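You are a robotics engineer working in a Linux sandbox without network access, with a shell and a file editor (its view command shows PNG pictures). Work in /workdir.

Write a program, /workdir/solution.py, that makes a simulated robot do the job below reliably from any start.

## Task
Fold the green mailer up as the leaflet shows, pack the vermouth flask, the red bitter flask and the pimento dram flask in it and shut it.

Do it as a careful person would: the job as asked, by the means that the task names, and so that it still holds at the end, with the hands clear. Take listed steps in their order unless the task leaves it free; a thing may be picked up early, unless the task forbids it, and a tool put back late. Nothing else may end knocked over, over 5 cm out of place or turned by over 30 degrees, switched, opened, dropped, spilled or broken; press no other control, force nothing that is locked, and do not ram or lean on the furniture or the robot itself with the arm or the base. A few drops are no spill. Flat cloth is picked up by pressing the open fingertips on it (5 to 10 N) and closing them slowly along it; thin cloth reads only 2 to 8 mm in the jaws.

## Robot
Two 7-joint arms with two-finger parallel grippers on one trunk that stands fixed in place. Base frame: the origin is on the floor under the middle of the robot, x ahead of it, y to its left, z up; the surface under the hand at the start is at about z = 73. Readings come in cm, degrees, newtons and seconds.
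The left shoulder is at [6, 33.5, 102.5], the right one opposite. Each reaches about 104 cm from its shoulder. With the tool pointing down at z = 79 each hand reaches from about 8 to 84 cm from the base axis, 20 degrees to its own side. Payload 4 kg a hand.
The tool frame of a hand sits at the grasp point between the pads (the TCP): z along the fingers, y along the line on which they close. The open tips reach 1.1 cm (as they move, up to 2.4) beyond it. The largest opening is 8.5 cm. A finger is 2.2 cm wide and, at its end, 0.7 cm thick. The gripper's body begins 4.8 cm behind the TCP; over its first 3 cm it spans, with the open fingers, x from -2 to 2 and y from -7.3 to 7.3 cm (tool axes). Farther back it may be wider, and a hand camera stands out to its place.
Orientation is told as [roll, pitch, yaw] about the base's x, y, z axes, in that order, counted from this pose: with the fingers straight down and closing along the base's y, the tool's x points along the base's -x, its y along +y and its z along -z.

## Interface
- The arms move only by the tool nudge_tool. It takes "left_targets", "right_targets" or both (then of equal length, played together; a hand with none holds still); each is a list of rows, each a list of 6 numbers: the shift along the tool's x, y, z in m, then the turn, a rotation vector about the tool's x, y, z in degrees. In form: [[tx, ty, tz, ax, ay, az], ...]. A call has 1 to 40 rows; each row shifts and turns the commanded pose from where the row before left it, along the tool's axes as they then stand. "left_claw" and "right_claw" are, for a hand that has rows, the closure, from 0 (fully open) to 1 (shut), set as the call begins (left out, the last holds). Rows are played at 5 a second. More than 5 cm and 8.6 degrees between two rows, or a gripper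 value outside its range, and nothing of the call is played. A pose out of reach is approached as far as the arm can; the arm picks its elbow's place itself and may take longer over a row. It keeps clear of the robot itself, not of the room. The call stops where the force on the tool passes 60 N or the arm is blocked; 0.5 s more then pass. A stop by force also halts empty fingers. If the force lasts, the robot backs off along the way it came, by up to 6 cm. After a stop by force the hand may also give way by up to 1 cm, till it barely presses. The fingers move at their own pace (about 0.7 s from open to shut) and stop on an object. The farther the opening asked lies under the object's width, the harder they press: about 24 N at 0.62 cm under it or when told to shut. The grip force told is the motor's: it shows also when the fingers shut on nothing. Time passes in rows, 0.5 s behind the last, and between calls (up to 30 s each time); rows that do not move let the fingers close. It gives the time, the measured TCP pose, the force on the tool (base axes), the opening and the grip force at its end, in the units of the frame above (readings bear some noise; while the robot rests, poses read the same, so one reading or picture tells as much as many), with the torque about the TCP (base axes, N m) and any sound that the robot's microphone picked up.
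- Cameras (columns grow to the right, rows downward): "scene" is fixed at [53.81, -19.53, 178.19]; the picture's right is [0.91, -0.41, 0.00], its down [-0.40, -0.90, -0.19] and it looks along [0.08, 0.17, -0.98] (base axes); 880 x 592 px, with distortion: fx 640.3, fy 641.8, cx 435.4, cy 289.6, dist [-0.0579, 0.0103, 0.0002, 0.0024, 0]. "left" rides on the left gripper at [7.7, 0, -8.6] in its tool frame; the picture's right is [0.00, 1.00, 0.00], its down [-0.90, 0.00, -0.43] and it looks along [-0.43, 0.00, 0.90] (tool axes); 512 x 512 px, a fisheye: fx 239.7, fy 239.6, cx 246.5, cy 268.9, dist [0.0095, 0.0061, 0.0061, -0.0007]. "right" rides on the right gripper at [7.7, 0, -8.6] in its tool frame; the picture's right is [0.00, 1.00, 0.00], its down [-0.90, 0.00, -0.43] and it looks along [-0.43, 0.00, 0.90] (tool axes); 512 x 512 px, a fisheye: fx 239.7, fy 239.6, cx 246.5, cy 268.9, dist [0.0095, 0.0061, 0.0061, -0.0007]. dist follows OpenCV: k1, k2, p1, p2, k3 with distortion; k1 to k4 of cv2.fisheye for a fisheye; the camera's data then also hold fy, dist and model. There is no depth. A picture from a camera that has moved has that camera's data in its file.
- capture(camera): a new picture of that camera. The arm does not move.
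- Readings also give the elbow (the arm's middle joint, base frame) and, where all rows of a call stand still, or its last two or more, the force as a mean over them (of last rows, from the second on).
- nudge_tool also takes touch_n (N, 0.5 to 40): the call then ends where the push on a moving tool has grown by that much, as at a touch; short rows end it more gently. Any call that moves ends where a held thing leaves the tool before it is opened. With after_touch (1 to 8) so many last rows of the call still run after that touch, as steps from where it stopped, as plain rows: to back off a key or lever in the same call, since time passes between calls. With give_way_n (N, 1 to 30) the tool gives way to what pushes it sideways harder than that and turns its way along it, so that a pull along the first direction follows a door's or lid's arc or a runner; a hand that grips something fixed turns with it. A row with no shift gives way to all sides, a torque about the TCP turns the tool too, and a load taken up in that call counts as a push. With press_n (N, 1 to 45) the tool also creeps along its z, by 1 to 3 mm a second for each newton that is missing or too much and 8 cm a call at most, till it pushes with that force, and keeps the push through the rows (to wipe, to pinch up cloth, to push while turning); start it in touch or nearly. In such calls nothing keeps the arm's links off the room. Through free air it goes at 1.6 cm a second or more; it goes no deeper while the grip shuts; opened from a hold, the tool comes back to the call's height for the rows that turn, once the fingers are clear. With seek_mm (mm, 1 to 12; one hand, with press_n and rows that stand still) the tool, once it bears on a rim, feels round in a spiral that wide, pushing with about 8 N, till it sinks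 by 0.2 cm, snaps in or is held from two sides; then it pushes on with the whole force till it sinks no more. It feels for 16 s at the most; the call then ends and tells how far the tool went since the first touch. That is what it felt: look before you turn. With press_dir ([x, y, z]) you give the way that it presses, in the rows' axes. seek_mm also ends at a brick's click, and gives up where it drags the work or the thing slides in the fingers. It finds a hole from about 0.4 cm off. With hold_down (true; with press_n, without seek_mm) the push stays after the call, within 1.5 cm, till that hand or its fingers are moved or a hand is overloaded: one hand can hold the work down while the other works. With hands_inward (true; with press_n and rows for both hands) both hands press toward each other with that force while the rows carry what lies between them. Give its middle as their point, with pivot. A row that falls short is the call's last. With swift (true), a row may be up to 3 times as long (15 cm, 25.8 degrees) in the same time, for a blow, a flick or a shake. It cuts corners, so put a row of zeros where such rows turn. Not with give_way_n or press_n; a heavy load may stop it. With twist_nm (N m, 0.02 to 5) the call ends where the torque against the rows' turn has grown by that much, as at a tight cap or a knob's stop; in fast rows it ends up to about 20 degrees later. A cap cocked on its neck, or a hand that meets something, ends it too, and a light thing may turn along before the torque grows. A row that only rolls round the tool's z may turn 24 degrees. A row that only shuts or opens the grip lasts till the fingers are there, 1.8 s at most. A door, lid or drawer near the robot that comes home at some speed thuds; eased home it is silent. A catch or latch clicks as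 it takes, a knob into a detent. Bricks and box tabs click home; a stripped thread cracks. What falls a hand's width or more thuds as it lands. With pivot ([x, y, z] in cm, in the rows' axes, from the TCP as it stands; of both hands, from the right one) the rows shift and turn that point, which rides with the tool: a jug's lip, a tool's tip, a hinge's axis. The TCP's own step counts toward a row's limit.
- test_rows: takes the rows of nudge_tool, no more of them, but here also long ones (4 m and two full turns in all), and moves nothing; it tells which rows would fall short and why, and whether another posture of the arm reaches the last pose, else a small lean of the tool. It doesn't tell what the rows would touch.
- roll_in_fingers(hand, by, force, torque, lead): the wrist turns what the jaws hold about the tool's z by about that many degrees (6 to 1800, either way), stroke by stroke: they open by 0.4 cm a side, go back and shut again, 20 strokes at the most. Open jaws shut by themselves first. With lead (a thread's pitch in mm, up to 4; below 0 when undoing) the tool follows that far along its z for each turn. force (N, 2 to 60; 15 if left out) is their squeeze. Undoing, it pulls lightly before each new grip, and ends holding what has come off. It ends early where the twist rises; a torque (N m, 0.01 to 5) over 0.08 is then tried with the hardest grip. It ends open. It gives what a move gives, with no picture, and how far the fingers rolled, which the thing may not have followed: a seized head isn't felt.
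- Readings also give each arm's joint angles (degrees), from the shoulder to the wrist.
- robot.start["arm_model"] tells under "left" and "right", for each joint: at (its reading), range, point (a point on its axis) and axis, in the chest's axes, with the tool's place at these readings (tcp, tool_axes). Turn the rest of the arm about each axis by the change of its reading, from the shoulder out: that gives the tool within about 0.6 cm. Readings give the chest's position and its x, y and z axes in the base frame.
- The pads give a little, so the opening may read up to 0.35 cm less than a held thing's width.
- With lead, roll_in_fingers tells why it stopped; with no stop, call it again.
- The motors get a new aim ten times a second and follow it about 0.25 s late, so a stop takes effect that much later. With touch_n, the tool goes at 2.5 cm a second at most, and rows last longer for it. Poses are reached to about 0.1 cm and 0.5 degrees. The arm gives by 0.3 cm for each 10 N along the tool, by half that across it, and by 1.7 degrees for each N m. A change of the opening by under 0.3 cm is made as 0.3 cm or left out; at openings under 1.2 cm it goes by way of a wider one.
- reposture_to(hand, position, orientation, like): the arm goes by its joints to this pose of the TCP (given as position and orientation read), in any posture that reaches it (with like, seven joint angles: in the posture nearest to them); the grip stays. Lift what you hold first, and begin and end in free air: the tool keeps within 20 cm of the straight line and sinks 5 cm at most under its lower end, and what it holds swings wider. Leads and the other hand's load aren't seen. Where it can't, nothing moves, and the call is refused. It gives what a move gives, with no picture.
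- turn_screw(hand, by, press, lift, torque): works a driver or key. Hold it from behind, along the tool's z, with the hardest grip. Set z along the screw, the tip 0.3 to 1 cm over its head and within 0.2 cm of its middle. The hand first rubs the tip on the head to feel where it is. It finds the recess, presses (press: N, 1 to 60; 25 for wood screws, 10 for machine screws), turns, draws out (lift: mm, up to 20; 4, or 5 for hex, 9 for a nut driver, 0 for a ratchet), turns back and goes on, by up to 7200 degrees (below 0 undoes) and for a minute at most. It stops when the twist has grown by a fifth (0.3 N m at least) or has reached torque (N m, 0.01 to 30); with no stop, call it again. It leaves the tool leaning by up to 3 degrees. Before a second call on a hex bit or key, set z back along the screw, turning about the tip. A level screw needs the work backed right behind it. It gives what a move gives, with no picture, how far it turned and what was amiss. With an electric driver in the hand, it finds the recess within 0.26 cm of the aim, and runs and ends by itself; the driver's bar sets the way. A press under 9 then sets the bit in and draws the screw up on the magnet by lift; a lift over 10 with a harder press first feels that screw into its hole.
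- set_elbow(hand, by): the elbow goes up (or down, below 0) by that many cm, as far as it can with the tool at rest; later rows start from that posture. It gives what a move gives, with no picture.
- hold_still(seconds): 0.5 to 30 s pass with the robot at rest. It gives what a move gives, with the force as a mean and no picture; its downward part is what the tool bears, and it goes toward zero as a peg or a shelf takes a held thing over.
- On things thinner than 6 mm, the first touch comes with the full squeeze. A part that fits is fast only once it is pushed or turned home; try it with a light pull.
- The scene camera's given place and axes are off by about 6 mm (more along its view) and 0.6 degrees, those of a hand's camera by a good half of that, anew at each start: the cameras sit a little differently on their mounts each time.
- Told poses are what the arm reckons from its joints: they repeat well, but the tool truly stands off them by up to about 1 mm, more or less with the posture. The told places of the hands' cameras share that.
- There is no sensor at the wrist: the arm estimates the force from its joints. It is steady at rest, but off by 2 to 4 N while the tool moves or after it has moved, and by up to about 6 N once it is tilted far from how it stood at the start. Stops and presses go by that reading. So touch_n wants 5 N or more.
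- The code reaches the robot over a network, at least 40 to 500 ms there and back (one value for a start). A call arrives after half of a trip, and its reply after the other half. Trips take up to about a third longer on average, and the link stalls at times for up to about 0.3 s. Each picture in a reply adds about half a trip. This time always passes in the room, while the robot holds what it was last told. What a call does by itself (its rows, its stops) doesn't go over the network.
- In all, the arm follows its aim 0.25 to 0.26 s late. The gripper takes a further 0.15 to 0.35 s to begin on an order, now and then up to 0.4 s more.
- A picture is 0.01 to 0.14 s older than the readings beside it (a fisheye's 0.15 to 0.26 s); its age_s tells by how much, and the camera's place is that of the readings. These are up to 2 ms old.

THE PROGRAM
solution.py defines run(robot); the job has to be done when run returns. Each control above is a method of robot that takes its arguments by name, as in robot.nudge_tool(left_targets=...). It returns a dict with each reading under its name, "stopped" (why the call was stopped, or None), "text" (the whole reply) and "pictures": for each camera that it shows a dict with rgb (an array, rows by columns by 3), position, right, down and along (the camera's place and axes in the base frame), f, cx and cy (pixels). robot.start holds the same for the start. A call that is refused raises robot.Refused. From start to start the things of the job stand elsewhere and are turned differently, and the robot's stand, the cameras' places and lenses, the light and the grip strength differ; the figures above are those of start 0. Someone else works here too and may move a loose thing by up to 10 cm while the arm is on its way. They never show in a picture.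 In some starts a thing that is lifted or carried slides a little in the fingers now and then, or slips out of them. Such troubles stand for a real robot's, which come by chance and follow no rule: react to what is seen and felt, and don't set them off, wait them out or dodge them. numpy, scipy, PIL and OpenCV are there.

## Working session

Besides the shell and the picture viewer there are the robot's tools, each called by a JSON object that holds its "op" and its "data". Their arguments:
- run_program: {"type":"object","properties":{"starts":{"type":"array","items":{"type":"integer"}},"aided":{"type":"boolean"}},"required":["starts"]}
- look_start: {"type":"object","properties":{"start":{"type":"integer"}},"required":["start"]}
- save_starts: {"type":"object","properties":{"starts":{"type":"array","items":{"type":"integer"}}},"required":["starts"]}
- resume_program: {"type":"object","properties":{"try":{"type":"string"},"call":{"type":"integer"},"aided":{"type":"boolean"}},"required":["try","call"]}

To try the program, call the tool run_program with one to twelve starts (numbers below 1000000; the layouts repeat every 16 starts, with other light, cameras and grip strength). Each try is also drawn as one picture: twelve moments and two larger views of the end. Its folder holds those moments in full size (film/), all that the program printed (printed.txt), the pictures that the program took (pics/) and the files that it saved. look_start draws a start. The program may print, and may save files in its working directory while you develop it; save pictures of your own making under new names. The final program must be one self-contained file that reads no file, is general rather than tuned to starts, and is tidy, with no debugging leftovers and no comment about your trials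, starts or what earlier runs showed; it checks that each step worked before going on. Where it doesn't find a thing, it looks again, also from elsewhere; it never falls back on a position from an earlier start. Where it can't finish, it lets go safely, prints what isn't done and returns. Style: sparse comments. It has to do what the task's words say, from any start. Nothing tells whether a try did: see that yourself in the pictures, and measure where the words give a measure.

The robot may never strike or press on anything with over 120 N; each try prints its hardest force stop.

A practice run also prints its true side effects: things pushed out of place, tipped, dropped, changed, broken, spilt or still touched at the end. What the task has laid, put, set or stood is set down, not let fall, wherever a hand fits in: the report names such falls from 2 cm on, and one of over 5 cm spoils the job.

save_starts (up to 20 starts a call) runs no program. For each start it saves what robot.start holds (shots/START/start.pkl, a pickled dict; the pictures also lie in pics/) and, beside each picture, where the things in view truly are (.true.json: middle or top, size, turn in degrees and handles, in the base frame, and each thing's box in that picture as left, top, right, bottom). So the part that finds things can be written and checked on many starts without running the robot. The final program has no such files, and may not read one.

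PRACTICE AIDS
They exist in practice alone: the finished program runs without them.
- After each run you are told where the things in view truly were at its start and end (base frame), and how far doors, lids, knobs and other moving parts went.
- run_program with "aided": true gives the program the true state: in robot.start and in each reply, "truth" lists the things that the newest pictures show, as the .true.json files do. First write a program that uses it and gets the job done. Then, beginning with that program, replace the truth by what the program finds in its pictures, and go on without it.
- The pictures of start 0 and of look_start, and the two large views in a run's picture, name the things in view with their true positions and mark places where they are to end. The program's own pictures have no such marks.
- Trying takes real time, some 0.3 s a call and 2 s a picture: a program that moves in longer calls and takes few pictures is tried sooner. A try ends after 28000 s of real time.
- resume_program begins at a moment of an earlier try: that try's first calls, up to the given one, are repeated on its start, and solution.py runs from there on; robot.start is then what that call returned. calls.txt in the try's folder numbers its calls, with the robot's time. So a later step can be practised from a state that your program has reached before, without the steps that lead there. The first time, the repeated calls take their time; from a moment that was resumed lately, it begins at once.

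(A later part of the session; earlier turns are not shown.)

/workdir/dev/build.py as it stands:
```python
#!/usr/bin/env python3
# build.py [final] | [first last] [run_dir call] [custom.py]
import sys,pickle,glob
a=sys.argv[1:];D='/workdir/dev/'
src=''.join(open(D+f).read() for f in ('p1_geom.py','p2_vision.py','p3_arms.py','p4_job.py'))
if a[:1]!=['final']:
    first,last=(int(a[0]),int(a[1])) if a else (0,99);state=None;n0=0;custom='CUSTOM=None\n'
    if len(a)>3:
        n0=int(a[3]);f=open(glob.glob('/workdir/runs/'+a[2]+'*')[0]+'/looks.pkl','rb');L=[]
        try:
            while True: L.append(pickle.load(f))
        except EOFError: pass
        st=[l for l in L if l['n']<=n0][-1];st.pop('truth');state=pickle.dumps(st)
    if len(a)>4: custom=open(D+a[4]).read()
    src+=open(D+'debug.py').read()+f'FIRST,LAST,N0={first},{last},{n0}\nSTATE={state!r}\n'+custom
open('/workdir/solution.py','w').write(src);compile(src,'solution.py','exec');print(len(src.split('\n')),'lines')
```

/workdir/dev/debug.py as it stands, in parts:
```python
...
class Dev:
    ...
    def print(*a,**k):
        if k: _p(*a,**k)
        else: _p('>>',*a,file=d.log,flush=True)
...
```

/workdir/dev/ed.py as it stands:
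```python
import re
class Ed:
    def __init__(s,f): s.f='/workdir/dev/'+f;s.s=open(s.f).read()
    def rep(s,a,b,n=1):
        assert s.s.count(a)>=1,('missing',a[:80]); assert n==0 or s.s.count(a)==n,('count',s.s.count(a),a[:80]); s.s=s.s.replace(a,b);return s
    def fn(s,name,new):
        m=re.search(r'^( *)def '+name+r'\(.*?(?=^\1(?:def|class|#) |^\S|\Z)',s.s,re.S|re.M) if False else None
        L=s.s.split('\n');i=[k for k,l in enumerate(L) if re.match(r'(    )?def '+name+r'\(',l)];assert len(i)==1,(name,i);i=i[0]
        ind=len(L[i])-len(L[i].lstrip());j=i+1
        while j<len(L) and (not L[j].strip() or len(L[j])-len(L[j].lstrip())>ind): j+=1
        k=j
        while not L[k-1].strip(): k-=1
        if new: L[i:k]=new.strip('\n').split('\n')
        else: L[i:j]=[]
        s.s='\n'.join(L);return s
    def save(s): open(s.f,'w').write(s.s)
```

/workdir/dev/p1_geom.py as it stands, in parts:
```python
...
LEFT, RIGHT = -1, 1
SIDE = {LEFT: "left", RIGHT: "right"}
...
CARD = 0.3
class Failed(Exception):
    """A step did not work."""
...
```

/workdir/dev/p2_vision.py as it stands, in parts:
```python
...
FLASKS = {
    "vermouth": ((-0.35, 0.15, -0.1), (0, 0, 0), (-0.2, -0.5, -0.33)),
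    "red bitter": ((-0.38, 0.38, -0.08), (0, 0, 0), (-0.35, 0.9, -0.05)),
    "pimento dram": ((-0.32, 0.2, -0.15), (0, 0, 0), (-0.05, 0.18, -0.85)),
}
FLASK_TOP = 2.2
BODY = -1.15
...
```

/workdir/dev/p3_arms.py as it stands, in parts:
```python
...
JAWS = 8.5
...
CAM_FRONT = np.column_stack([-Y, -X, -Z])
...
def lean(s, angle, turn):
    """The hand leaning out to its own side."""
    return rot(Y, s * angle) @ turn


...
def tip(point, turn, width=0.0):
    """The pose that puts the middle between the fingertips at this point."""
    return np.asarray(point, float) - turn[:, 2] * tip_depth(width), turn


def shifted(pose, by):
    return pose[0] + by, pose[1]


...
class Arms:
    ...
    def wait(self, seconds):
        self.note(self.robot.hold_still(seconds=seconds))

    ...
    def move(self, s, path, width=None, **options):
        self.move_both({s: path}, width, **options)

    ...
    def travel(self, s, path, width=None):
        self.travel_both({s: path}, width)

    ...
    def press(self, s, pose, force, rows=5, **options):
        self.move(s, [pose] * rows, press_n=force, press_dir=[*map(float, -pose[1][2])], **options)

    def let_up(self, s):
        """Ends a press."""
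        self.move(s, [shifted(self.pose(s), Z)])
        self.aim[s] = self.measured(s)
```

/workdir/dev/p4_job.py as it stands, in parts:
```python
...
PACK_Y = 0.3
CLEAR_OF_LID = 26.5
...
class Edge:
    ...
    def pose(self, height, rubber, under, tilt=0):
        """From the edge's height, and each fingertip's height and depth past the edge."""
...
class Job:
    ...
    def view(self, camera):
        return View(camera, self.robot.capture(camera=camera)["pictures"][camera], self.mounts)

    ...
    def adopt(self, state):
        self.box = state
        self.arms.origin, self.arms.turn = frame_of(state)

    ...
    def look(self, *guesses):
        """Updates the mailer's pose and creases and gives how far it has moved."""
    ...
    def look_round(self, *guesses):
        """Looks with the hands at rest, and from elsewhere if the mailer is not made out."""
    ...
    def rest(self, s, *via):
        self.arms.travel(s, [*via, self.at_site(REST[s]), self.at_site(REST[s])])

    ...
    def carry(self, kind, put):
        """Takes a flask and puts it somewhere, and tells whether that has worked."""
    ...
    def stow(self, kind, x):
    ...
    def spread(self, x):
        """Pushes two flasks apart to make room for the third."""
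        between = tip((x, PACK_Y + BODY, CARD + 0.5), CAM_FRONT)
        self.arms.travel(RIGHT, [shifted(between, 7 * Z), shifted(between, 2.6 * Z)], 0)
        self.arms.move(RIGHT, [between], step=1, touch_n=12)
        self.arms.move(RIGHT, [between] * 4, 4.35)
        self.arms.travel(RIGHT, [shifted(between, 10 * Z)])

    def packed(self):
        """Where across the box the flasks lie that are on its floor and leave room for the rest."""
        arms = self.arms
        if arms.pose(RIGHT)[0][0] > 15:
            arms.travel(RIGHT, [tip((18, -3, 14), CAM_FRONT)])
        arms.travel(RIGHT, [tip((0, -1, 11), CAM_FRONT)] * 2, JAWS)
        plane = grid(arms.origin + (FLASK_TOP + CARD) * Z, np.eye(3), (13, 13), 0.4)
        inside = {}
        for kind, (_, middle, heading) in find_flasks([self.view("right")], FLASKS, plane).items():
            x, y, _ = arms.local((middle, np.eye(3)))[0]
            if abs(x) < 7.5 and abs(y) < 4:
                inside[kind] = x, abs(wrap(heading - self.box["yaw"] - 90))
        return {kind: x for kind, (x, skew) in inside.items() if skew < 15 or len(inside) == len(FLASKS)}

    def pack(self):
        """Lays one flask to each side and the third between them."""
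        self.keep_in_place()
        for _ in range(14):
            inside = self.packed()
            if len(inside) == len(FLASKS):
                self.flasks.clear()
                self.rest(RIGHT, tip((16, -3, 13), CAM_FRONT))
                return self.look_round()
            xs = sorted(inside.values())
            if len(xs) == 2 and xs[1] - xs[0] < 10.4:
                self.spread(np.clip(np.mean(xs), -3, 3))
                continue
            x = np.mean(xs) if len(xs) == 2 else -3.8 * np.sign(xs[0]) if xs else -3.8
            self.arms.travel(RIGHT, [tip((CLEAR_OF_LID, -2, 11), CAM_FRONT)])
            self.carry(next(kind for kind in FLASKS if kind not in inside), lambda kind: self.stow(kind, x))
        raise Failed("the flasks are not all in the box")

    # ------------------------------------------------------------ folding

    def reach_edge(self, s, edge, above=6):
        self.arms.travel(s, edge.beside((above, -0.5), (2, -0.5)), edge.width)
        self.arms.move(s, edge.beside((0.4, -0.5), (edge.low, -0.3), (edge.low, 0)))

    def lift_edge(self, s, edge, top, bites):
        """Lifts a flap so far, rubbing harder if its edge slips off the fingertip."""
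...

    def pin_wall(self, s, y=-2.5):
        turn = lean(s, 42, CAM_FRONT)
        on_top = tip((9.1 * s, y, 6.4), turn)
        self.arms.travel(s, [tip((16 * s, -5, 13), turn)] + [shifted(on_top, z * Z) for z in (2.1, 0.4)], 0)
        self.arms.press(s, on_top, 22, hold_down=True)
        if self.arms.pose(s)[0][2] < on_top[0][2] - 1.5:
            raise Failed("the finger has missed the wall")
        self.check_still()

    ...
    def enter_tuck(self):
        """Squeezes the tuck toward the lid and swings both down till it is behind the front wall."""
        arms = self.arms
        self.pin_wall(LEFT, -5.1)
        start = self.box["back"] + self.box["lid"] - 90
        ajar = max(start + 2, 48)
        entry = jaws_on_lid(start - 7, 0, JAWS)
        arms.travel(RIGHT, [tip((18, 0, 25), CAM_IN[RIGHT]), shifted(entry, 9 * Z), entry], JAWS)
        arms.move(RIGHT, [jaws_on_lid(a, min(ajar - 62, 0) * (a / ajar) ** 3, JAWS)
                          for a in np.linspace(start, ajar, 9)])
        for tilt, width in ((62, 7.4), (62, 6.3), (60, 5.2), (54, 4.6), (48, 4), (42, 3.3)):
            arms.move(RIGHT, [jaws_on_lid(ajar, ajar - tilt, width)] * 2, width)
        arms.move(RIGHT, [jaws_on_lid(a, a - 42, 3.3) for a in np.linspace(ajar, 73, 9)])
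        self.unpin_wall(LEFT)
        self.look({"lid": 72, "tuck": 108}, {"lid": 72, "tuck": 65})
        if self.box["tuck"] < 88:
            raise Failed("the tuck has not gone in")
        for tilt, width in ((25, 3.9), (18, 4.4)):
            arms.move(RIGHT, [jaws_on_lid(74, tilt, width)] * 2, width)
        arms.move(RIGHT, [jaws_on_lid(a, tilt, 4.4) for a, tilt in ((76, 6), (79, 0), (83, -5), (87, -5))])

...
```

{"op": "resume_program", "data": {"try": "055_start111", "call": 344, "aided": true}}

```text
start 111: the program ran to its end; ended at 787 s after 106 calls; force stops 0; side effects: none; picture: runs/056_start111/film.png
truly, at the start (base frame, cm): green mailer middle [35.5, 15.2, 73.1], turned -101.0 degrees; vermouth flask middle [49.9, -30.6, 74.1], turned 149.0 degrees; green mailer inside top [35.9, 15.1, 73.3], turned -101.0 degrees; red bitter flask middle [35.5, -25.7, 74.1], turned 79.0 degrees; pimento dram flask middle [39.6, -14.8, 74.1], turned -65.0 degrees; green mailer back wall middle [44.0, 13.5, 73.1], turned to -0.0 degrees (shut 90.0, open 0.0); green mailer left back ear middle [46.2, 25.4, 73.1], turned to 0.0 degrees (shut 90.0, open 0.0); green mailer lid middle [52.3, 11.8, 73.1], turned to -0.0 degrees (shut 90.0, open 0.0); green mailer left outer wall middle [38.0, 27.5, 73.1], turned to -0.0 degrees (shut 90.0, open 0.0); green mailer left lid wing middle [54.6, 22.3, 73.1], turned to 0.0 degrees (shut 90.0, open 0.0); green mailer left wall top middle [38.6, 30.6, 73.1], turned to 0.0 degrees (shut 90.0, open 0.0); green mailer right back ear middle [41.5, 1.7, 73.1], turned to 0.0 degrees (shut 90.0, open 0.0); green mailer front wall middle [27.1, 16.9, 73.1], turned to 0.0 degrees (shut 90.0,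 open 0.0); green mailer right outer wall middle [33.1, 2.8, 73.1], turned to -0.0 degrees (shut 90.0, open 0.0); green mailer right lid wing middle [50.4, 1.3, 73.1], turned to 0.0 degrees (shut 90.0, open 0.0); green mailer left inner wall middle [39.2, 33.5, 73.1], turned to 0.0 degrees (shut 90.0, open 0.0)
truly, at the end (base frame, cm): green mailer middle [42.0, 14.4, 73.1], turned -91.0 degrees; vermouth flask middle [42.6, 19.3, 74.4], turned -90.0 degrees; pimento dram flask middle [42.2, 13.4, 74.4], turned -89.0 degrees; green mailer left wall top middle [42.2, 24.0, 78.6], turned to 92.5 degrees (shut 90.0, open 0.0); green mailer left lid wing middle [41.7, 22.8, 78.2], turned to 99.4 degrees (shut 90.0, open 0.0); green mailer right wall top middle [41.8, 4.9, 78.6], turned to 91.4 degrees (shut 90.0, open 0.0); green mailer left outer wall middle [42.2, 24.3, 75.9], turned to 89.5 degrees (shut 90.0, open 0.0); green mailer right lid wing middle [41.4, 5.8, 78.2], turned to 90.8 degrees (shut 90.0, open 0.0); green mailer right outer wall middle [41.8, 4.6, 75.9], turned to 89.5 degrees (shut 90.0, open 0.0); green mailer lid middle [42.2, 14.4, 80.1], turned to 74.1 degrees (shut 90.0, open 0.0); green mailer tuck flap middle [36.5, 14.6, 79.1], turned to 100.9 degrees (shut 90.0, open 0.0); green mailer front wall middle [36.1, 14.6, 75.9], turned to 89.6 degrees (shut 90.0, open 0.0)
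truly, parts that move: green mailer back wall turns from 90 (shut) to 0 (open) degrees: -0 at the start, -0 to 135.2 on the way, 90.9 at the end; green mailer left back ear turns from 90 (shut) to 0 (open) degrees: 0 at the start, -1.8 to 157.2 on the way, 89.5 at the end; green mailer lid turns from 90 (shut) to 0 (open) degrees: -0 at the start, -6.8 to 74.6 on the way, 74.1 at the end; green mailer left outer wall turns from 90 (shut) to 0 (open) degrees: -0 at the start, -0 to 90.5 on the way, 89.5 at the end; green mailer left lid wing turns from 90 (shut) to 0 (open) degrees: 0 at the start, -0.4 to 169.8 on the way, 99.4 at the end; green mailer left wall top turns from 90 (shut) to 0 (open) degrees: 0 at the start, -0.1 to 99.2 on the way, 92.5 at the end; green mailer right back ear turns from 90 (shut) to 0 (open) degrees: 0 at the start, -1.4 to 156 on the way, 89.5 at the end; green mailer front wall turns from 90 (shut) to 0 (open) degrees: 0 at the start, 0 to 131.4 on the way, 89.6 at the end
```

```bash
cd /workdir; d=$(ls -d runs/* | tail -1); echo $d; cut -c1-200 $d/log.txt | head -60; tail -5 $d/log.txt
```

```text
runs/056_start111
345 CUSTOM:1621 r 20.9,-3.1,22.7 f-2,1,-0 w8.5 | F=91 B=89 L=-1 T=1 lfe=90 lo=90 lt=93 li=87 rfe=90 ro=90 rt=92 ri=87 box(43.3,12.7,73.1 y-91 t0) V(43.9,17.9,74.4 y-90 t0) R(43.4,6.2,74.4 y-92 t0) P(4
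==== step 8 from call 345 [-84, 80, -106, 115, 41, 65, 157] [-49, 54, -91, 129, 60, 22, 112]
346 pin_wall:1379 r 10.8,-2.5,8.5 f-3,2,-2 w0.0 | rbe=90 
347 pin_wall:1380 r 10.7,-2.5,6.2 f3,-1,12 w0.0 | box(43.4,13.3,73.1 y-91 t0) V(44.0,18.4,74.4 y-91 t0) R(43.4,6.7,74.4 y-92 t0) P(43.6,12.5,74.4 y-89 t0) 
>> the finger has missed the wall
348 withdraw:840 r 14.8,-2.5,10.7 f-1,1,-2 w0.0 |  
349 withdraw:844 r 14.7,-2.5,25.1 f-2,2,-0 w0.0 |  
350 withdraw:847 r 20.9,-3.1,22.6 f-1,1,-2 w0.0 | lbe=90 
## look n=353 t=614 sup 0.94 err -0.00,-0.26,-0.4 lw -0/-0
354 pin_wall:1379 r 10.7,-2.6,8.5 f-2,2,-0 w0.0 |  
355 pin_wall:1380 r 10.8,-2.6,5.5 f-1,1,-0 w0.0 | box(43.5,14.2,73.1 y-92 t0) V(44.1,19.1,74.4 y-91 t0) R(43.4,7.5,74.4 y-93 t0) P(43.6,13.1,74.4 y-90 t0) 
>> the finger has missed the wall
356 withdraw:840 r 14.8,-2.5,10.6 f-1,1,-3 w0.0 |  
357 withdraw:844 r 14.8,-2.6,25.0 f-3,1,-1 w0.0 |  
358 withdraw:847 r 21.9,-2.7,22.6 f-1,1,-1 w0.0 |  
## look n=361 t=623 sup 0.95 err 0.03,-0.27,-0.2 lw 0/-0
362 pin_wall:1379 r 10.7,-2.5,8.6 f-1,1,-2 w0.0 |  
363 pin_wall:1380 r 10.6,-2.5,7.6 f4,-1,21 w0.0 |  
## look n=366 t=629 sup 0.92 err 0.05,-0.38,-0.1 
367 fold_wing:1392 l -14.1,9.2,11.1 f-1,-0,4 w0.0 |  
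368 fold_wing:1394 l -8.2,4.4,11.1 f1,-2,2 w0.0 | L=-4 lw=170 
369 fold_wing:1395 |  
370 fold_wing:1396 l -20.7,-4.3,22.6 f1,0,1 w0.0 | L=-2 lw=100 
371 unpin:886 r 10.5,-2.5,7.7 f-0,2,3 w0.0 |  
372 unpin:887 r 22.5,-2.7,22.5 f-2,1,-2 w0.0 |  
## look n=375 t=649 sup 0.95 err 0.03,-0.33,0.0 lw 98/100
==== step 9 from call 375 [-83, 81, -108, 116, 43, 66, 155] [-48, 55, -92, 130, 64, 23, 108]
376 pin_wall:1379 l -10.7,-2.6,8.6 f1,-1,3 w0.0 |  
377 pin_wall:1380 l -10.7,-2.6,7.7 f-0,-6,20 w0.0 |  
## look n=380 t=654 sup 0.92 err 0.06,-0.20,-0.2 
381 fold_tuck:1415 r 7.6,6.5,20.7 f-3,2,-0 w5.2 |  
382 fold_tuck:1417 r 7.7,6.5,20.7 f-3,2,0 w0.3 g34 |  
383 fold_tuck:1418 r 7.7,2.8,15.3 f-2,-2,1 w0.3 g34 | L=1 T=117 
384 fold_tuck:1419 |  
385 fold_tuck:1420 r 7.8,2.9,18.2 f-2,1,2 w0.3 g34 | L=-1 T=74 
386 fold_tuck:1421 r 7.6,2.9,18.1 f-3,1,-0 w2.1 | T=68 
387 fold_tuck:1422 r 22.8,-2.8,22.5 f-1,2,-2 w2.1 |  
388 unpin:886 l -10.5,-2.6,7.9 f2,-1,1 w0.0 |  
389 unpin:887 l -20.6,-4.4,22.7 f1,2,2 w0.0 |  
## look n=392 t=682 sup 0.89 err 0.01,-0.38,0.2 T 68/68
==== step 10 from call 392 [-84, 80, -107, 116, 41, 65, 156] [-46, 68, -103, 130, 76, 39, 96]
393 pin_wall:1379 l -10.7,-2.4,8.6 f0,-1,2 w0.0 |  
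394 pin_wall:1380 l -10.6,-2.4,7.7 f0,-3,23 w0.0 |  
## look n=397 t=687 sup 0.94 err 0.06,-0.20,-0.0 
398 fold_wing:1392 r 14.0,9.1,11.0 f-3,1,-3 w0.0 |  
399 fold_wing:1394 r 8.3,3.9,11.0 f0,-3,-0 w0.0 | L=-4 rw=155 
400 fold_wing:1395 |  
401 fold_wing:1396 r 22.8,-2.9,22.6 f-3,2,-1 w0.0 | L=-1 rw=91 
402 unpin:886 l -10.4,-2.6,7.8 f1,-1,3 w0.0 |  
403 unpin:887 l -20.5,-4.3,22.7 f2,-1,1 w0.0 |  
## look n=406 t=706 sup 0.91 err 0.05,-0.36,0.1 rw 95/91
==== step 11 from call 406 [-84, 79, -106, 116, 41, 64, 157] [-47, 66, -100, 130, 74, 36, 98]
407 pin_wall:1379 l -10.6,-5.1,8.6 f1,0,2 w0.0 |  
408 pin_wall:1380 l -10.7,-5.1,7.7 f2,-3,22 w0.0 |  
## look n=411 t=711 sup 0.93 err 0.04,-0.13,-0.2 rw 95/91
412 enter_tuck:1432 r 1.0,2.9,14.8 f-2,1,1 w8.5 |  
413 enter_tuck:1433 r 0.9,-4.0,13.5 f0,3,2 w8.5 | L=44 
414 enter_tuck:1436 r 0.9,-3.4,13.6 f-1,4,1 w7.5 | B=91 
415 enter_tuck:1436 r 1.0,-2.7,13.8 f-1,2,1 w6.4 |  
416 enter_tuck:1436 r 1.0,-2.2,13.8 f-3,3,-0 w5.2 | T=72 
447 shut_lid:1458 r 22.8,-1.9,22.2 f-2,0,-1 w4.5 | F=90 
449 look:720 cap box(42.0,14.4,73.1 y-91 t0)
## look n=450 t=787 sup 0.96 err -0.02,-0.30,-0.5 L 76/74 T 87/101 rw 95/91
>> lid_angle 75
==== FAILED Failed('the card does not stay as folded') 
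```

```bash
cd /workdir; d=runs/056_start111; sed -n '/^416 /,$p' $d/log.txt | cut -c1-200; echo; for d in runs/051_*; do echo $(basename $d) $(grep '^## look' $d/log.txt | tail -9 | sed 's/.*err \([^ ]*\).*/\1/' | cut -d, -f2 | tr '\n' ' '); done
```

```text
416 enter_tuck:1436 r 1.0,-2.2,13.8 f-3,3,-0 w5.2 | T=72 
417 enter_tuck:1436 r 1.0,-2.2,13.7 f-2,1,0 w4.6 | T=85 
418 enter_tuck:1436 r 1.0,-2.2,13.6 f-1,0,0 w4.0 | T=98 
419 enter_tuck:1436 r 1.0,-2.1,13.5 f-2,1,1 w3.3 | T=116 
420 enter_tuck:1437 r 1.0,-4.6,9.5 f0,-1,2 w3.3 | L=70 
421 unpin:886 l -10.4,-5.1,7.9 f0,0,2 w0.0 | T=115 box(43.7,14.2,73.1 y-92 t0) 
422 unpin:887 l -20.4,-4.4,22.8 f3,-1,1 w0.0 | B=90 
## look n=425 t=734 sup 0.85 err -0.07,-0.45,-0.3 L 73/71 T 110/114 rw 95/91
426 enter_tuck:1443 r 1.0,-4.8,9.2 f-0,2,-1 w3.9 | T=102 box(43.7,14.0,73.1 y-92 t0) 
427 enter_tuck:1443 r 1.0,-4.7,9.4 f-1,2,-1 w4.5 |  
428 enter_tuck:1444 r 0.8,-3.8,9.5 f-1,6,11 w4.6 | B=91 L=74 T=101 box(43.2,14.1,73.1 y-91 t0) V(43.7,19.0,74.4 y-91 t0) 
429 shut_lid:1455 r 0.7,-3.9,9.6 f0,-1,3 w4.5 | R(43.0,7.5,74.4 y-93 t0) TOUCH
430 shut_lid:1457 |  
431 shut_lid:1458 r 0.8,-3.8,12.5 f-1,1,-2 w4.3 |  LEFT
432 shut_lid:1458 r 22.5,-2.7,22.5 f-1,1,-0 w4.3 |  
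## look n=435 t=750 sup 0.96 err 0.02,-0.36,0.1 L 74/72 T 85/101 rw 95/91
>> lid_angle 73
>> lid_angle 73
436 shut_lid:1451 r 0.9,-3.9,9.4 f0,7,11 w4.6 | V(43.2,19.2,74.4 y-90 t0) P(42.8,13.3,74.4 y-89 t0) 
437 shut_lid:1455 r 0.6,-4.4,7.6 f0,1,2 w4.8 |  TOUCH
438 shut_lid:1457 |  
439 shut_lid:1458 r 0.6,-4.5,9.6 f0,1,-0 w4.6 |  LEFT
440 shut_lid:1458 r 22.7,-2.3,22.7 f-1,2,-2 w4.5 |  
## look n=443 t=769 sup 0.96 L 76/74 T 87/101 rw 95/91
>> lid_angle 74
>> lid_angle 74
444 shut_lid:1451 r 1.0,-3.7,9.4 f-1,4,12 w4.7 | V(42.7,19.3,74.4 y-90 t0) P(42.3,13.4,74.4 y-89 t0) 
445 shut_lid:1455 r 0.7,-5.1,7.4 f2,1,7 w5.0 |  TOUCH
446 shut_lid:1457 |  
447 shut_lid:1458 r 22.8,-1.9,22.2 f-2,0,-1 w4.5 | F=90 
449 look:720 cap box(42.0,14.4,73.1 y-91 t0)
## look n=450 t=787 sup 0.96 err -0.02,-0.30,-0.5 L 76/74 T 87/101 rw 95/91
>> lid_angle 75
==== FAILED Failed('the card does not stay as folded') 

051_start16 0.02 -0.05 -0.01 0.00 0.04 0.12 0.12 0.14 -0.06
051_start19 -0.09 -0.07 -0.04 -0.06 -0.02 -0.01 0.02 -0.09 -0.05
051_start20 -0.13 -0.03 -0.00 -0.09 ## look n=459 t=796 sup 0.97 L 110/91 ## look n=471 t=817 sup 0.97 L 111/91 T 90/89 ## look n=476 t=821 sup 0.97 L 111/91 ## look n=490 t=841 sup 0.95 L 92/92 T 108/88 lt 90/95 li 90/84 ## look n=499 t=860 sup 0.96 L 85/91 T 92/89 lt 90/95 li 90/85
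051_start21 -0.03 -0.05 -0.04 0.00 0.00 0.02 0.08 0.08 0.01
051_start23 -0.03 -0.06 -0.04 -0.04 -0.02 0.00 0.06 0.06 -0.02
051_start24 -0.25 -0.28 -0.24 -0.29 -0.23 -0.27 -0.22 -0.33 -0.30
051_start25 -0.05 -0.03 -0.01 -0.01 0.01 -0.01 0.03 0.06 0.01
051_start26 -0.11 -0.14 -0.13 -0.11 -0.10 -0.09 -0.08 -0.10 -0.15
051_start27 -0.07 -0.18 -0.16 -0.23 -0.19 -0.21 -0.10 0.03 -0.20
051_start28 -0.05 -0.05 -0.02 -0.13 -0.06 -0.10 -0.02 0.01 -0.06
051_start30 -0.11 -0.21 -0.24 -0.24 -0.26 -0.20 -0.22 -0.12 -0.17
051_start31 -0.14 -0.15 -0.12 -0.11 -0.07 -0.06 0.00 -0.06 -0.09
```

```bash
cd /workdir; for d in runs/051_*; do echo $(basename $d) $(grep ">> {" $d/log.txt | sed "s/>> //; s/'//g; s/vermouth/V/; s/red bitter/R/; s/pimento dram/P/; s/: /=/g" | tail -4| tr '\n' ' '); done; sed -n '/==== step 7/,/==== step 8/p' runs/051_start16/log.txt | cut -c1-190 | tail -42
```

```text
051_start16 {V=-3.9} {V=-3.9, R=3.7} {V=-5.6, R=5.6} {V=-5.7, R=5.6, P=-0.1}
051_start19 {V=-3.8} {V=-3.7, R=3.8} {V=-5.5, R=5.8} {V=-5.7, R=5.9, P=0.1}
051_start20 {V=-3.7} {V=-3.7, R=3.8} {V=-5.5, R=5.7} {V=-5.6, R=5.8, P=0.1}
051_start21 {V=-3.8} {V=-3.8, R=3.8} {V=-5.4, R=5.7} {V=-5.5, R=6.1, P=0.2}
051_start23 {V=-3.9} {V=-3.9, R=3.7} {V=-5.8, R=5.4} {V=-6.2, R=5.4, P=-0.3}
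051_start24 {V=-3.7} {V=-3.5, R=3.8} {V=-5.3, R=5.7} {V=-5.5, R=5.9, P=0.3}
051_start25 {V=-3.8} {V=-3.8, R=3.8} {V=-5.5, R=5.7} {V=-5.8, R=5.9, P=0.2}
051_start26 {V=-3.7} {V=-3.7, R=3.9} {V=-5.3, R=5.7} {V=-5.4, R=5.9, P=0.2}
051_start27 {V=-3.8} {V=-3.7, R=3.8} {V=-5.5, R=5.7} {V=-5.7, R=5.7, P=0.1}
051_start28 {V=-3.8} {V=-3.8, R=3.8} {V=-5.5, R=5.7} {V=-5.8, R=5.8, P=0.1}
051_start30 {V=-3.8} {V=-3.8, R=3.9} {V=-5.3, R=5.9} {V=-5.4, R=6.2, P=0.5}
051_start31 {V=-3.8} {V=-3.7, R=3.8} {V=-5.5, R=5.7} {V=-5.5, R=5.7, P=0.1}
327 stow:1105 r -3.8,-0.1,5.3 f-2,-1,0 w4.0 g34 | V(55.0,10.2,76.3 y-96 t0) 
328 set_down:1046 r -3.8,-0.3,3.4 f-1,1,3 w4.0 g34 | V(54.8,10.2,74.4 y-96 t0) TOUCH
329 set_down:1054 r -3.8,-0.3,3.4 f-1,1,2 w4.4 |  
330 set_down:1055 r -3.8,-0.3,13.3 f-3,-0,1 w4.4 |  
331 packed:1119 r 0.0,-1.0,13.4 f-3,0,-0 w8.5 |  
>> {'vermouth': -3.9}
333 pack:1139 r 26.6,-1.9,13.5 f-2,-0,0 w8.5 |  
334 take:1006 r 36.5,0.3,9.9 f-2,-3,2 w6.6 |  
336 take:1016 r 36.5,0.5,5.1 f-1,-1,2 w6.6 |  
337 take:1017 r 36.5,0.5,3.0 f-2,-1,2 w6.6 |  
338 take:1018 r 36.5,0.5,3.0 f-2,-1,3 w4.0 g34 |  
339 lift_flask:1039 r 36.5,0.5,6.2 f-3,-1,-2 w4.0 g33 | R(51.4,-29.9,77.3 y-90 t0) 
340 stow:1101 r 26.4,-2.5,6.2 f-1,-0,-1 w4.0 g34 | R(49.5,-19.6,77.3 y-96 t0) 
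## look n=343 t=588 sup 0.95 err 0.16,0.03,-0.0 
345 stow:1105 r 3.7,-0.5,5.1 f-1,-0,2 w4.0 g33 | R(53.9,2.7,76.2 y-96 t0) 
346 set_down:1046 r 3.7,-0.6,3.3 f-2,-0,2 w4.0 g34 | R(53.8,2.7,74.4 y-96 t0) TOUCH
347 set_down:1054 r 3.8,-0.5,3.3 f-2,0,2 w4.4 |  
348 set_down:1055 r 3.8,-0.7,13.3 f-0,-0,1 w4.4 |  
349 packed:1119 r 0.1,-1.0,13.3 f-0,-1,1 w8.5 |  
>> {'vermouth': -3.9, 'red bitter': 3.7}
351 spread:1112 r 0.0,-0.9,5.8 f-1,2,2 w0.0 |  
352 spread:1113 r 0.0,-0.8,3.1 f-3,-1,1 w0.0 |  
353 spread:1114 r -0.0,-0.9,3.2 f-1,-1,-0 w4.4 | V(54.9,11.9,74.4 y-95 t0) R(53.6,0.9,74.4 y-97 t0) 
354 spread:1115 r -0.0,-0.9,13.1 f-1,-0,-0 w4.4 |  
355 packed:1119 r 0.0,-1.0,13.3 f-0,-1,-0 w8.5 |  
>> {'vermouth': -5.6, 'red bitter': 5.6}
357 pack:1139 r 26.5,-2.0,13.3 f-2,1,-1 w8.5 |  
358 take:1006 r 27.7,22.3,10.2 f-1,-2,-0 w6.6 |  
360 take:1016 r 27.3,22.1,5.1 f0,-0,2 w6.6 |  
361 take:1017 r 27.3,22.1,3.0 f-1,1,1 w6.6 |  
362 take:1018 r 27.3,22.2,3.1 f-2,1,3 w4.0 g33 |  
363 lift_flask:1039 r 27.4,22.0,6.1 f0,-1,-1 w4.0 g33 | P(73.0,-22.5,77.1 y25 t0) 
364 stow:1101 r 26.4,-2.4,6.3 f-2,1,0 w4.0 g34 | P(49.8,-19.7,77.3 y-96 t0) 
## look n=367 t=629 sup 0.95 err 0.15,0.01,0.0 
369 stow:1105 r -0.0,-0.9,5.3 f-3,1,0 w4.0 g34 | P(54.0,6.5,76.3 y-96 t0) 
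370 set_down:1046 r 0.0,-0.8,3.4 f-2,-0,-1 w4.0 g33 | P(54.2,6.4,74.4 y-96 t0) TOUCH
371 set_down:1054 r 0.1,-0.7,3.4 f-3,1,-1 w4.4 |  
372 set_down:1055 r 0.0,-0.8,13.4 f-1,-1,1 w4.4 |  
373 packed:1119 r 0.0,-1.1,13.4 f-1,-1,1 w8.5 |  
>> {'vermouth': -5.7, 'red bitter': 5.6, 'pimento dram': -0.1}
375 pack:1133 r 23.9,-4.6,22.7 f-1,1,-0 w8.5 |  
==== step 8 from call 375 [-55, 77, -95, 91, 40, 65, 166] [-59, 55, -88, 123, 48, 24, 128]
```

```bash
cd /workdir; for d in runs/051_*; do echo $(basename $d) cal $(grep '^## calib' $d/log.txt | sed 's/.*err \([^ ]*\).*/\1/') '|' $(grep '^## look.* err' $d/log.txt | sed 's/.*err \([^ ]*\).*/\1/' | cut -d, -f2 | awk 'NR%3==0' | tr '\n' ' '); done
cd dev; cat > e3.py <<'EOF'
from ed import Ed
e=Ed('p4_job.py')
e.rep('''    def packed(self):''','''    def gather(self, xs):
        """Fingertips pressed on two flasks draw them together, out from under the lid's wings."""
        arms, outermost = self.arms, max(xs, key=abs)
        other = max((x for x in xs if abs(x - outermost) < 12.2), key=lambda x: abs(x - outermost))
        wide = min(abs(other - outermost), JAWS)
        point = np.array([(other + outermost) / 2, PACK_Y + BODY, CARD + FLASK_TOP])
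        arms.travel(RIGHT, [tip(point + z * Z, CAM_FRONT, wide) for z in (7, 3)], wide)
        arms.move(RIGHT, [tip(point + 0.3 * Z, CAM_FRONT, wide)], step=1, touch_n=12)
        for width in np.linspace(wide, max(wide - 3.2, 0), 6):
            arms.move(RIGHT, [arms.pose(RIGHT)] * 3, width, press_n=8)
        arms.travel(RIGHT, [shifted(arms.pose(RIGHT), z * Z) for z in (1, 8)])

    def packed(self):''')
e.rep('''        for _ in range(14):
            inside = self.packed()
            if len(inside) == len(FLASKS):
                self.flasks.clear()
                self.rest(RIGHT, tip((16, -3, 13), CAM_FRONT))
                return self.look_round()
            xs = sorted(inside.values())
            if len(xs) == 2 and xs[1] - xs[0] < 10.4:
                self.spread(np.clip(np.mean(xs), -3, 3))
                continue
            x = np.mean(xs) if len(xs) == 2 else -3.8 * np.sign(xs[0]) if xs else -3.8
            self.arms.travel(RIGHT, [tip((CLEAR_OF_LID, -2, 11), CAM_FRONT)])
            self.carry(next(kind for kind in FLASKS if kind not in inside), lambda kind: self.stow(kind, x))
        raise Failed("the flasks are not all in the box")
''','''        for _ in range(14):
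            inside = self.packed()
            xs = sorted(inside.values())
            if len(inside) == len(FLASKS):
                break
            if len(xs) == 2 and xs[1] - xs[0] < 10.4:
                self.spread(np.clip(np.mean(xs), -3, 3))
                continue
            x = np.mean(xs) if len(xs) == 2 else -3.8 * np.sign(xs[0]) if xs else -3.8
            self.arms.travel(RIGHT, [tip((CLEAR_OF_LID, -2, 11), CAM_FRONT)])
            self.carry(next(kind for kind in FLASKS if kind not in inside), lambda kind: self.stow(kind, x))
        else:
            raise Failed("the flasks are not all in the box")
        for _ in range(3):
            if len(xs) < len(FLASKS) or np.abs(xs).max() < 5.2:
                break
            self.gather(xs)
            xs = list(self.packed().values())
        self.flasks.clear()
        self.rest(RIGHT, tip((16, -3, 13), CAM_FRONT))
        self.look_round()
''')
e.save()
EOF
python3 e3.py; cat > c111.py <<'EOF'
def CUSTOM(job):
    job.adopt({**job.box,'x':43.3,'y':12.5,'yaw':-90.6})
    job.pack()
    a=job.arms
    for s,xs in ((RIGHT,(8.9,8.7,8.5,8.3,8.1)),(LEFT,(9.3,8.9,8.7,8.5,8.3))):
        for x in xs:
            t=job.robot.T['green mailer'];job.adopt({**job.box,'x':t['centre'][0],'y':t['centre'][1],'yaw':t['yaw']})
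            turn = lean(s, 42, CAM_FRONT);on_top = tip((x * s, -2.5, 6.4), turn);print('pin',s,x)
            a.travel(s, [tip((16 * s, -5, 13), turn)] + [shifted(on_top, z * Z) for z in (2.1, 0.4)], 0)
            a.press(s, on_top, 22, hold_down=True);a.wait(3);job.view(SIDE[-s])
            a.let_up(s);a.travel(s,[shifted(a.pose(s),6*Z)]);job.view(SIDE[-s])
        job.rest(s)
EOF
python3 build.py 99 99 055_start111 344 c111.py
```

```text
051_start16 cal 0.11,0.03,0.1 | -0.21 -0.03 0.05 0.08 0.10 0.03 0.09 0.09 0.03 -0.05 0.04 0.14
051_start19 cal -0.12,-0.13,0.1 | 0.03 0.04 -0.22 -0.10 -0.14 -0.18 0.10 -0.15 -0.07 -0.07 -0.04 -0.01 -0.05
051_start20 cal 0.02,-0.11,-0.5 | -0.34 -0.23 -0.38 -0.08 -0.05 -0.10 -0.10 -0.10 -0.04 -0.14 -0.14 -0.15 -0.03
051_start21 cal 0.01,-0.07,0.7 | 0.10 -0.11 -0.06 -0.08 -0.04 -0.05 -0.05 0.05 -0.03 0.00 0.08
051_start23 cal 0.12,0.00,-0.4 | 0.06 -0.00 0.02 0.03 -0.01 -0.03 0.02 0.05 0.00 -0.03 -0.04 0.06
051_start24 cal 0.02,-0.10,0.9 | 0.17 0.18 -0.09 0.00 -0.12 -0.10 -0.05 -0.25 -0.30 -0.32 -0.24 -0.27 -0.30
051_start25 cal -0.14,-0.10,0.0 | -0.09 -0.01 -0.06 -0.10 -0.05 -0.05 0.01 -0.03 -0.08 -0.06 -0.01 -0.01 0.01
051_start26 cal 0.03,-0.13,0.2 | -0.01 -0.16 -0.14 -0.10 -0.09 -0.08 -0.10 -0.11 -0.11 -0.11 -0.08
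051_start27 cal 0.12,-0.11,0.2 | 0.26 -0.12 -0.13 -0.05 -0.12 -0.17 -0.21 -0.34 -0.07 -0.23 -0.10
051_start28 cal -0.11,-0.01,0.6 | 0.16 0.28 -0.04 0.02 -0.10 -0.06 0.02 -0.12 -0.02 -0.04 -0.02 -0.10 -0.06
051_start30 cal -0.06,-0.19,-0.0 | -0.25 -0.28 -0.18 -0.11 -0.12 -0.14 -0.10 -0.22 -0.17 -0.05 -0.24 -0.20 -0.17
051_start31 cal 0.14,-0.20,0.1 | 0.02 0.04 -0.21 -0.17 -0.13 -0.10 -0.16 -0.15 -0.16 -0.18 -0.12 -0.06 -0.09
1650 lines
```

{"op": "resume_program", "data": {"try": "055_start111", "call": 344, "aided": true}}

```text
start 111: the program ran to its end; ended at 734 s after 93 calls; force stops 0; side effects: none; picture: runs/057_start111/film.png
truly, at the start (base frame, cm): green mailer middle [35.5, 15.2, 73.1], turned -101.0 degrees; vermouth flask middle [49.9, -30.6, 74.1], turned 149.0 degrees; green mailer inside top [35.9, 15.1, 73.3], turned -101.0 degrees; red bitter flask middle [35.5, -25.7, 74.1], turned 79.0 degrees; pimento dram flask middle [39.6, -14.8, 74.1], turned -65.0 degrees; green mailer back wall middle [44.0, 13.5, 73.1], turned to -0.0 degrees (shut 90.0, open 0.0); green mailer left back ear middle [46.2, 25.4, 73.1], turned to 0.0 degrees (shut 90.0, open 0.0); green mailer lid middle [52.3, 11.8, 73.1], turned to -0.0 degrees (shut 90.0, open 0.0); green mailer left outer wall middle [38.0, 27.5, 73.1], turned to -0.0 degrees (shut 90.0, open 0.0); green mailer left lid wing middle [54.6, 22.3, 73.1], turned to 0.0 degrees (shut 90.0, open 0.0); green mailer left wall top middle [38.6, 30.6, 73.1], turned to 0.0 degrees (shut 90.0, open 0.0); green mailer right back ear middle [41.5, 1.7, 73.1], turned to 0.0 degrees (shut 90.0, open 0.0); green mailer front wall middle [27.1, 16.9, 73.1], turned to 0.0 degrees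 (shut 90.0, open 0.0); green mailer right outer wall middle [33.1, 2.8, 73.1], turned to -0.0 degrees (shut 90.0, open 0.0); green mailer right lid wing middle [50.4, 1.3, 73.1], turned to 0.0 degrees (shut 90.0, open 0.0); green mailer left inner wall middle [39.2, 33.5, 73.1], turned to 0.0 degrees (shut 90.0, open 0.0)
truly, at the end (base frame, cm): green mailer middle [43.3, 12.8, 73.1], turned -91.0 degrees; vermouth flask middle [44.0, 16.5, 74.4], turned -90.0 degrees; green mailer inside top [43.7, 12.8, 73.3], turned -91.0 degrees; red bitter flask middle [43.5, 8.1, 74.4], turned -92.0 degrees; pimento dram flask middle [43.6, 12.1, 74.4], turned -92.0 degrees; green mailer right lid wing middle [49.3, 2.0, 84.5], turned to 0.2 degrees (shut 90.0, open 0.0); green mailer left lid wing middle [49.5, 23.4, 84.5], turned to -0.4 degrees (shut 90.0, open 0.0); green mailer right wall top middle [43.2, 3.3, 78.6], turned to 92.6 degrees (shut 90.0, open 0.0); green mailer left wall top middle [43.4, 22.3, 78.6], turned to 92.5 degrees (shut 90.0, open 0.0); green mailer right outer wall middle [43.2, 2.9, 75.9], turned to 89.5 degrees (shut 90.0, open 0.0); green mailer right inner wall middle [43.2, 3.6, 75.9], turned to 86.6 degrees (shut 90.0, open 0.0); green mailer left outer wall middle [43.4, 22.6, 75.9], turned to 89.5 degrees (shut 90.0, open 0.0); green mailer tuck flap middle [49.6, 12.7, 92.5], turned to 0.9 degrees (shut 90.0, open 0.0); green mailer left inner wall middle [43.4, 21.9, 75.9], turned to 86.7 degrees (shut 90.0, open 0.0); green mailer right back ear middle [46.5, 3.2, 75.8], turned to 89.5 degrees (shut 90.0, open 0.0); green mailer lid middle [49.4, 12.7, 84.4], turned to -1.1 degrees (shut 90.0, open 0.0)
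truly, parts that move: green mailer back wall turns from 90 (shut) to 0 (open) degrees: -0 at the start, -0 to 89.5 on the way, 89.5 at the end; green mailer left back ear turns from 90 (shut) to 0 (open) degrees: 0 at the start, 0 to 0 on the way, 0 at the end; green mailer lid turns from 90 (shut) to 0 (open) degrees: -0 at the start, -1.1 to -0 on the way, -1.1 at the end; green mailer left outer wall turns from 90 (shut) to 0 (open) degrees: -0 at the start, -0 to 90.5 on the way, 89.5 at the end; green mailer left lid wing turns from 90 (shut) to 0 (open) degrees: 0 at the start, -0.4 to 0 on the way, -0.4 at the end; green mailer left wall top turns from 90 (shut) to 0 (open) degrees: 0 at the start, 0 to 93.5 on the way, 92.5 at the end; green mailer right back ear turns from 90 (shut) to 0 (open) degrees: 0 at the start, 0 to 90.4 on the way, 89.5 at the end; green mailer front wall turns from 90 (shut) to 0 (open) degrees: 0 at the start, 0 to 90.6 on the way, 90.5 at the end
```

```bash
cd /workdir; d=$(ls -d runs/* | tail -1); echo $d; cut -c1-220 $d/log.txt | sed -n '1,/pin 1 8.9/p'; sed -n '/pin 1 8.9/,$p' $d/log.txt | grep -E '>>|box\(|f[-0-9]+,[-0-9]+,[12][0-9]' | cut -c1-90
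```

```text
runs/057_start111
345 stand_up:824 r 0.3,-0.9,20.0 f-2,1,-1 w8.5 | F=91 B=89 L=-1 T=1 lt=93 li=87 ro=90 rt=92 ri=87 box(43.3,12.7,73.1 y-91 t0) V(43.9,17.9,74.4 y-90 t0) R(43.4,6.2,74.4 y-92 t0) P(43.5,11.9,74.4 y-89 t0) 
346 rest_upright:828 r 19.6,-4.7,24.4 f0,0,-1 w8.5 | lo=90 
347 rest_upright:829 r 21.2,-3.1,22.6 f-3,-0,-1 w8.5 |  
348 packed:1139 r 18.0,-3.0,16.5 f0,1,-2 w8.5 |  
349 packed:1140 r -0.0,-1.1,13.4 f-0,2,0 w8.5 |  
>> {'vermouth': -5.3, 'red bitter': 6.3, 'pimento dram': 0.7}
351 gather:1129 r 0.6,-0.9,6.6 f-1,1,-2 w8.5 |  
352 gather:1130 r 0.5,-0.9,3.9 f-0,1,-3 w8.5 |  
353 gather:1132 r 0.5,-0.8,3.5 f3,-0,11 w8.6 |  
354 gather:1132 r 0.3,-0.8,3.7 f-2,1,7 w8.1 | R(43.4,6.9,74.4 y-92 t0) 
355 gather:1132 r 0.4,-0.8,3.9 f1,1,8 w7.4 | V(43.9,17.3,74.4 y-90 t0) 
356 gather:1132 r 0.3,-0.8,4.1 f-1,1,8 w6.7 | R(43.4,7.5,74.4 y-92 t0) 
357 gather:1132 r 0.4,-0.8,4.3 f0,2,8 w6.0 | V(43.9,16.8,74.4 y-90 t0) 
358 gather:1132 r 0.3,-0.8,4.4 f0,2,8 w5.4 | V(43.9,16.4,74.4 y-90 t0) R(43.5,8.0,74.4 y-92 t0) P(43.6,12.0,74.4 y-92 t0) 
359 gather:1133 r 0.5,-0.9,11.9 f-0,1,-2 w5.3 |  
360 packed:1140 r 0.0,-1.0,13.4 f0,1,-2 w8.5 |  
>> {'vermouth': -3.8, 'red bitter': 4.5, 'pimento dram': 0.6}
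362 pack:1171 r 21.3,-3.1,22.6 f-1,2,-1 w8.5 |  
363 look:720 cap rbe=90
## look n=365 t=632 sup 0.92 err 0.03,-0.27,0.3 
>> pin 1 8.9
>> pin 1 8.9
367 CUSTOM:1647 r 10.4,-2.5,7.6 f4,-2,23 w0.0 |  
>> pin 1 8.7
374 CUSTOM:1647 r 10.1,-2.5,7.7 f2,-1,24 w0.0 |  
>> pin 1 8.5
381 CUSTOM:1647 r 10.0,-2.5,7.7 f3,-1,23 w0.0 |  
>> pin 1 8.3
388 CUSTOM:1647 r 9.9,-2.5,7.8 f2,-2,22 w0.0 |  
>> pin 1 8.1
395 CUSTOM:1647 r 9.6,-2.5,7.7 f4,-2,22 w0.0 |  
>> pin -1 9.3
403 CUSTOM:1647 l -10.8,-2.6,7.7 f2,-2,21 w0.0 |  
>> pin -1 8.9
410 CUSTOM:1647 l -10.5,-2.5,7.7 f1,-2,22 w0.0 |  
>> pin -1 8.7
417 CUSTOM:1647 l -10.2,-2.5,7.7 f-0,-3,22 w0.0 |  
>> pin -1 8.5
424 CUSTOM:1647 l -10.1,-2.6,7.7 f-2,-3,23 w0.0 |  
>> pin -1 8.3
431 CUSTOM:1647 l -9.9,-2.5,7.8 f-1,-3,24 w0.0 |  
```

```bash
cd /workdir/dev; cat > e4.py <<'EOF'
from ed import Ed
e=Ed('p4_job.py')
e.rep('''    def pin_wall(self, s, y=-2.5):
        turn = lean(s, 42, CAM_FRONT)
        on_top = tip((9.1 * s, y, 6.4), turn)
''','''    def pin_wall(self, s, x=8.7, y=-2.5):
        turn = lean(s, 42, CAM_FRONT)
        on_top = tip((x * s, y, 6.4), turn)
''')
e.rep('''self.pin_wall(LEFT, -5.1)''','''self.pin_wall(LEFT, 9.05, -5.1)''')
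e.save()
EOF
python3 e4.py; cp p4_job.py p4_job.v058; cat show.sh; python3 build.py 0 99
```

```text
#!/bin/bash
# usage: show.sh RUN [grep -E pattern] [tail n]
cd /workdir
for d in runs/$1*; do echo "--- $d"; grep -E "${2:-.}" $d/log.txt | tail -${3:-400} | cut -c1-${W:-190}; done
1639 lines
```

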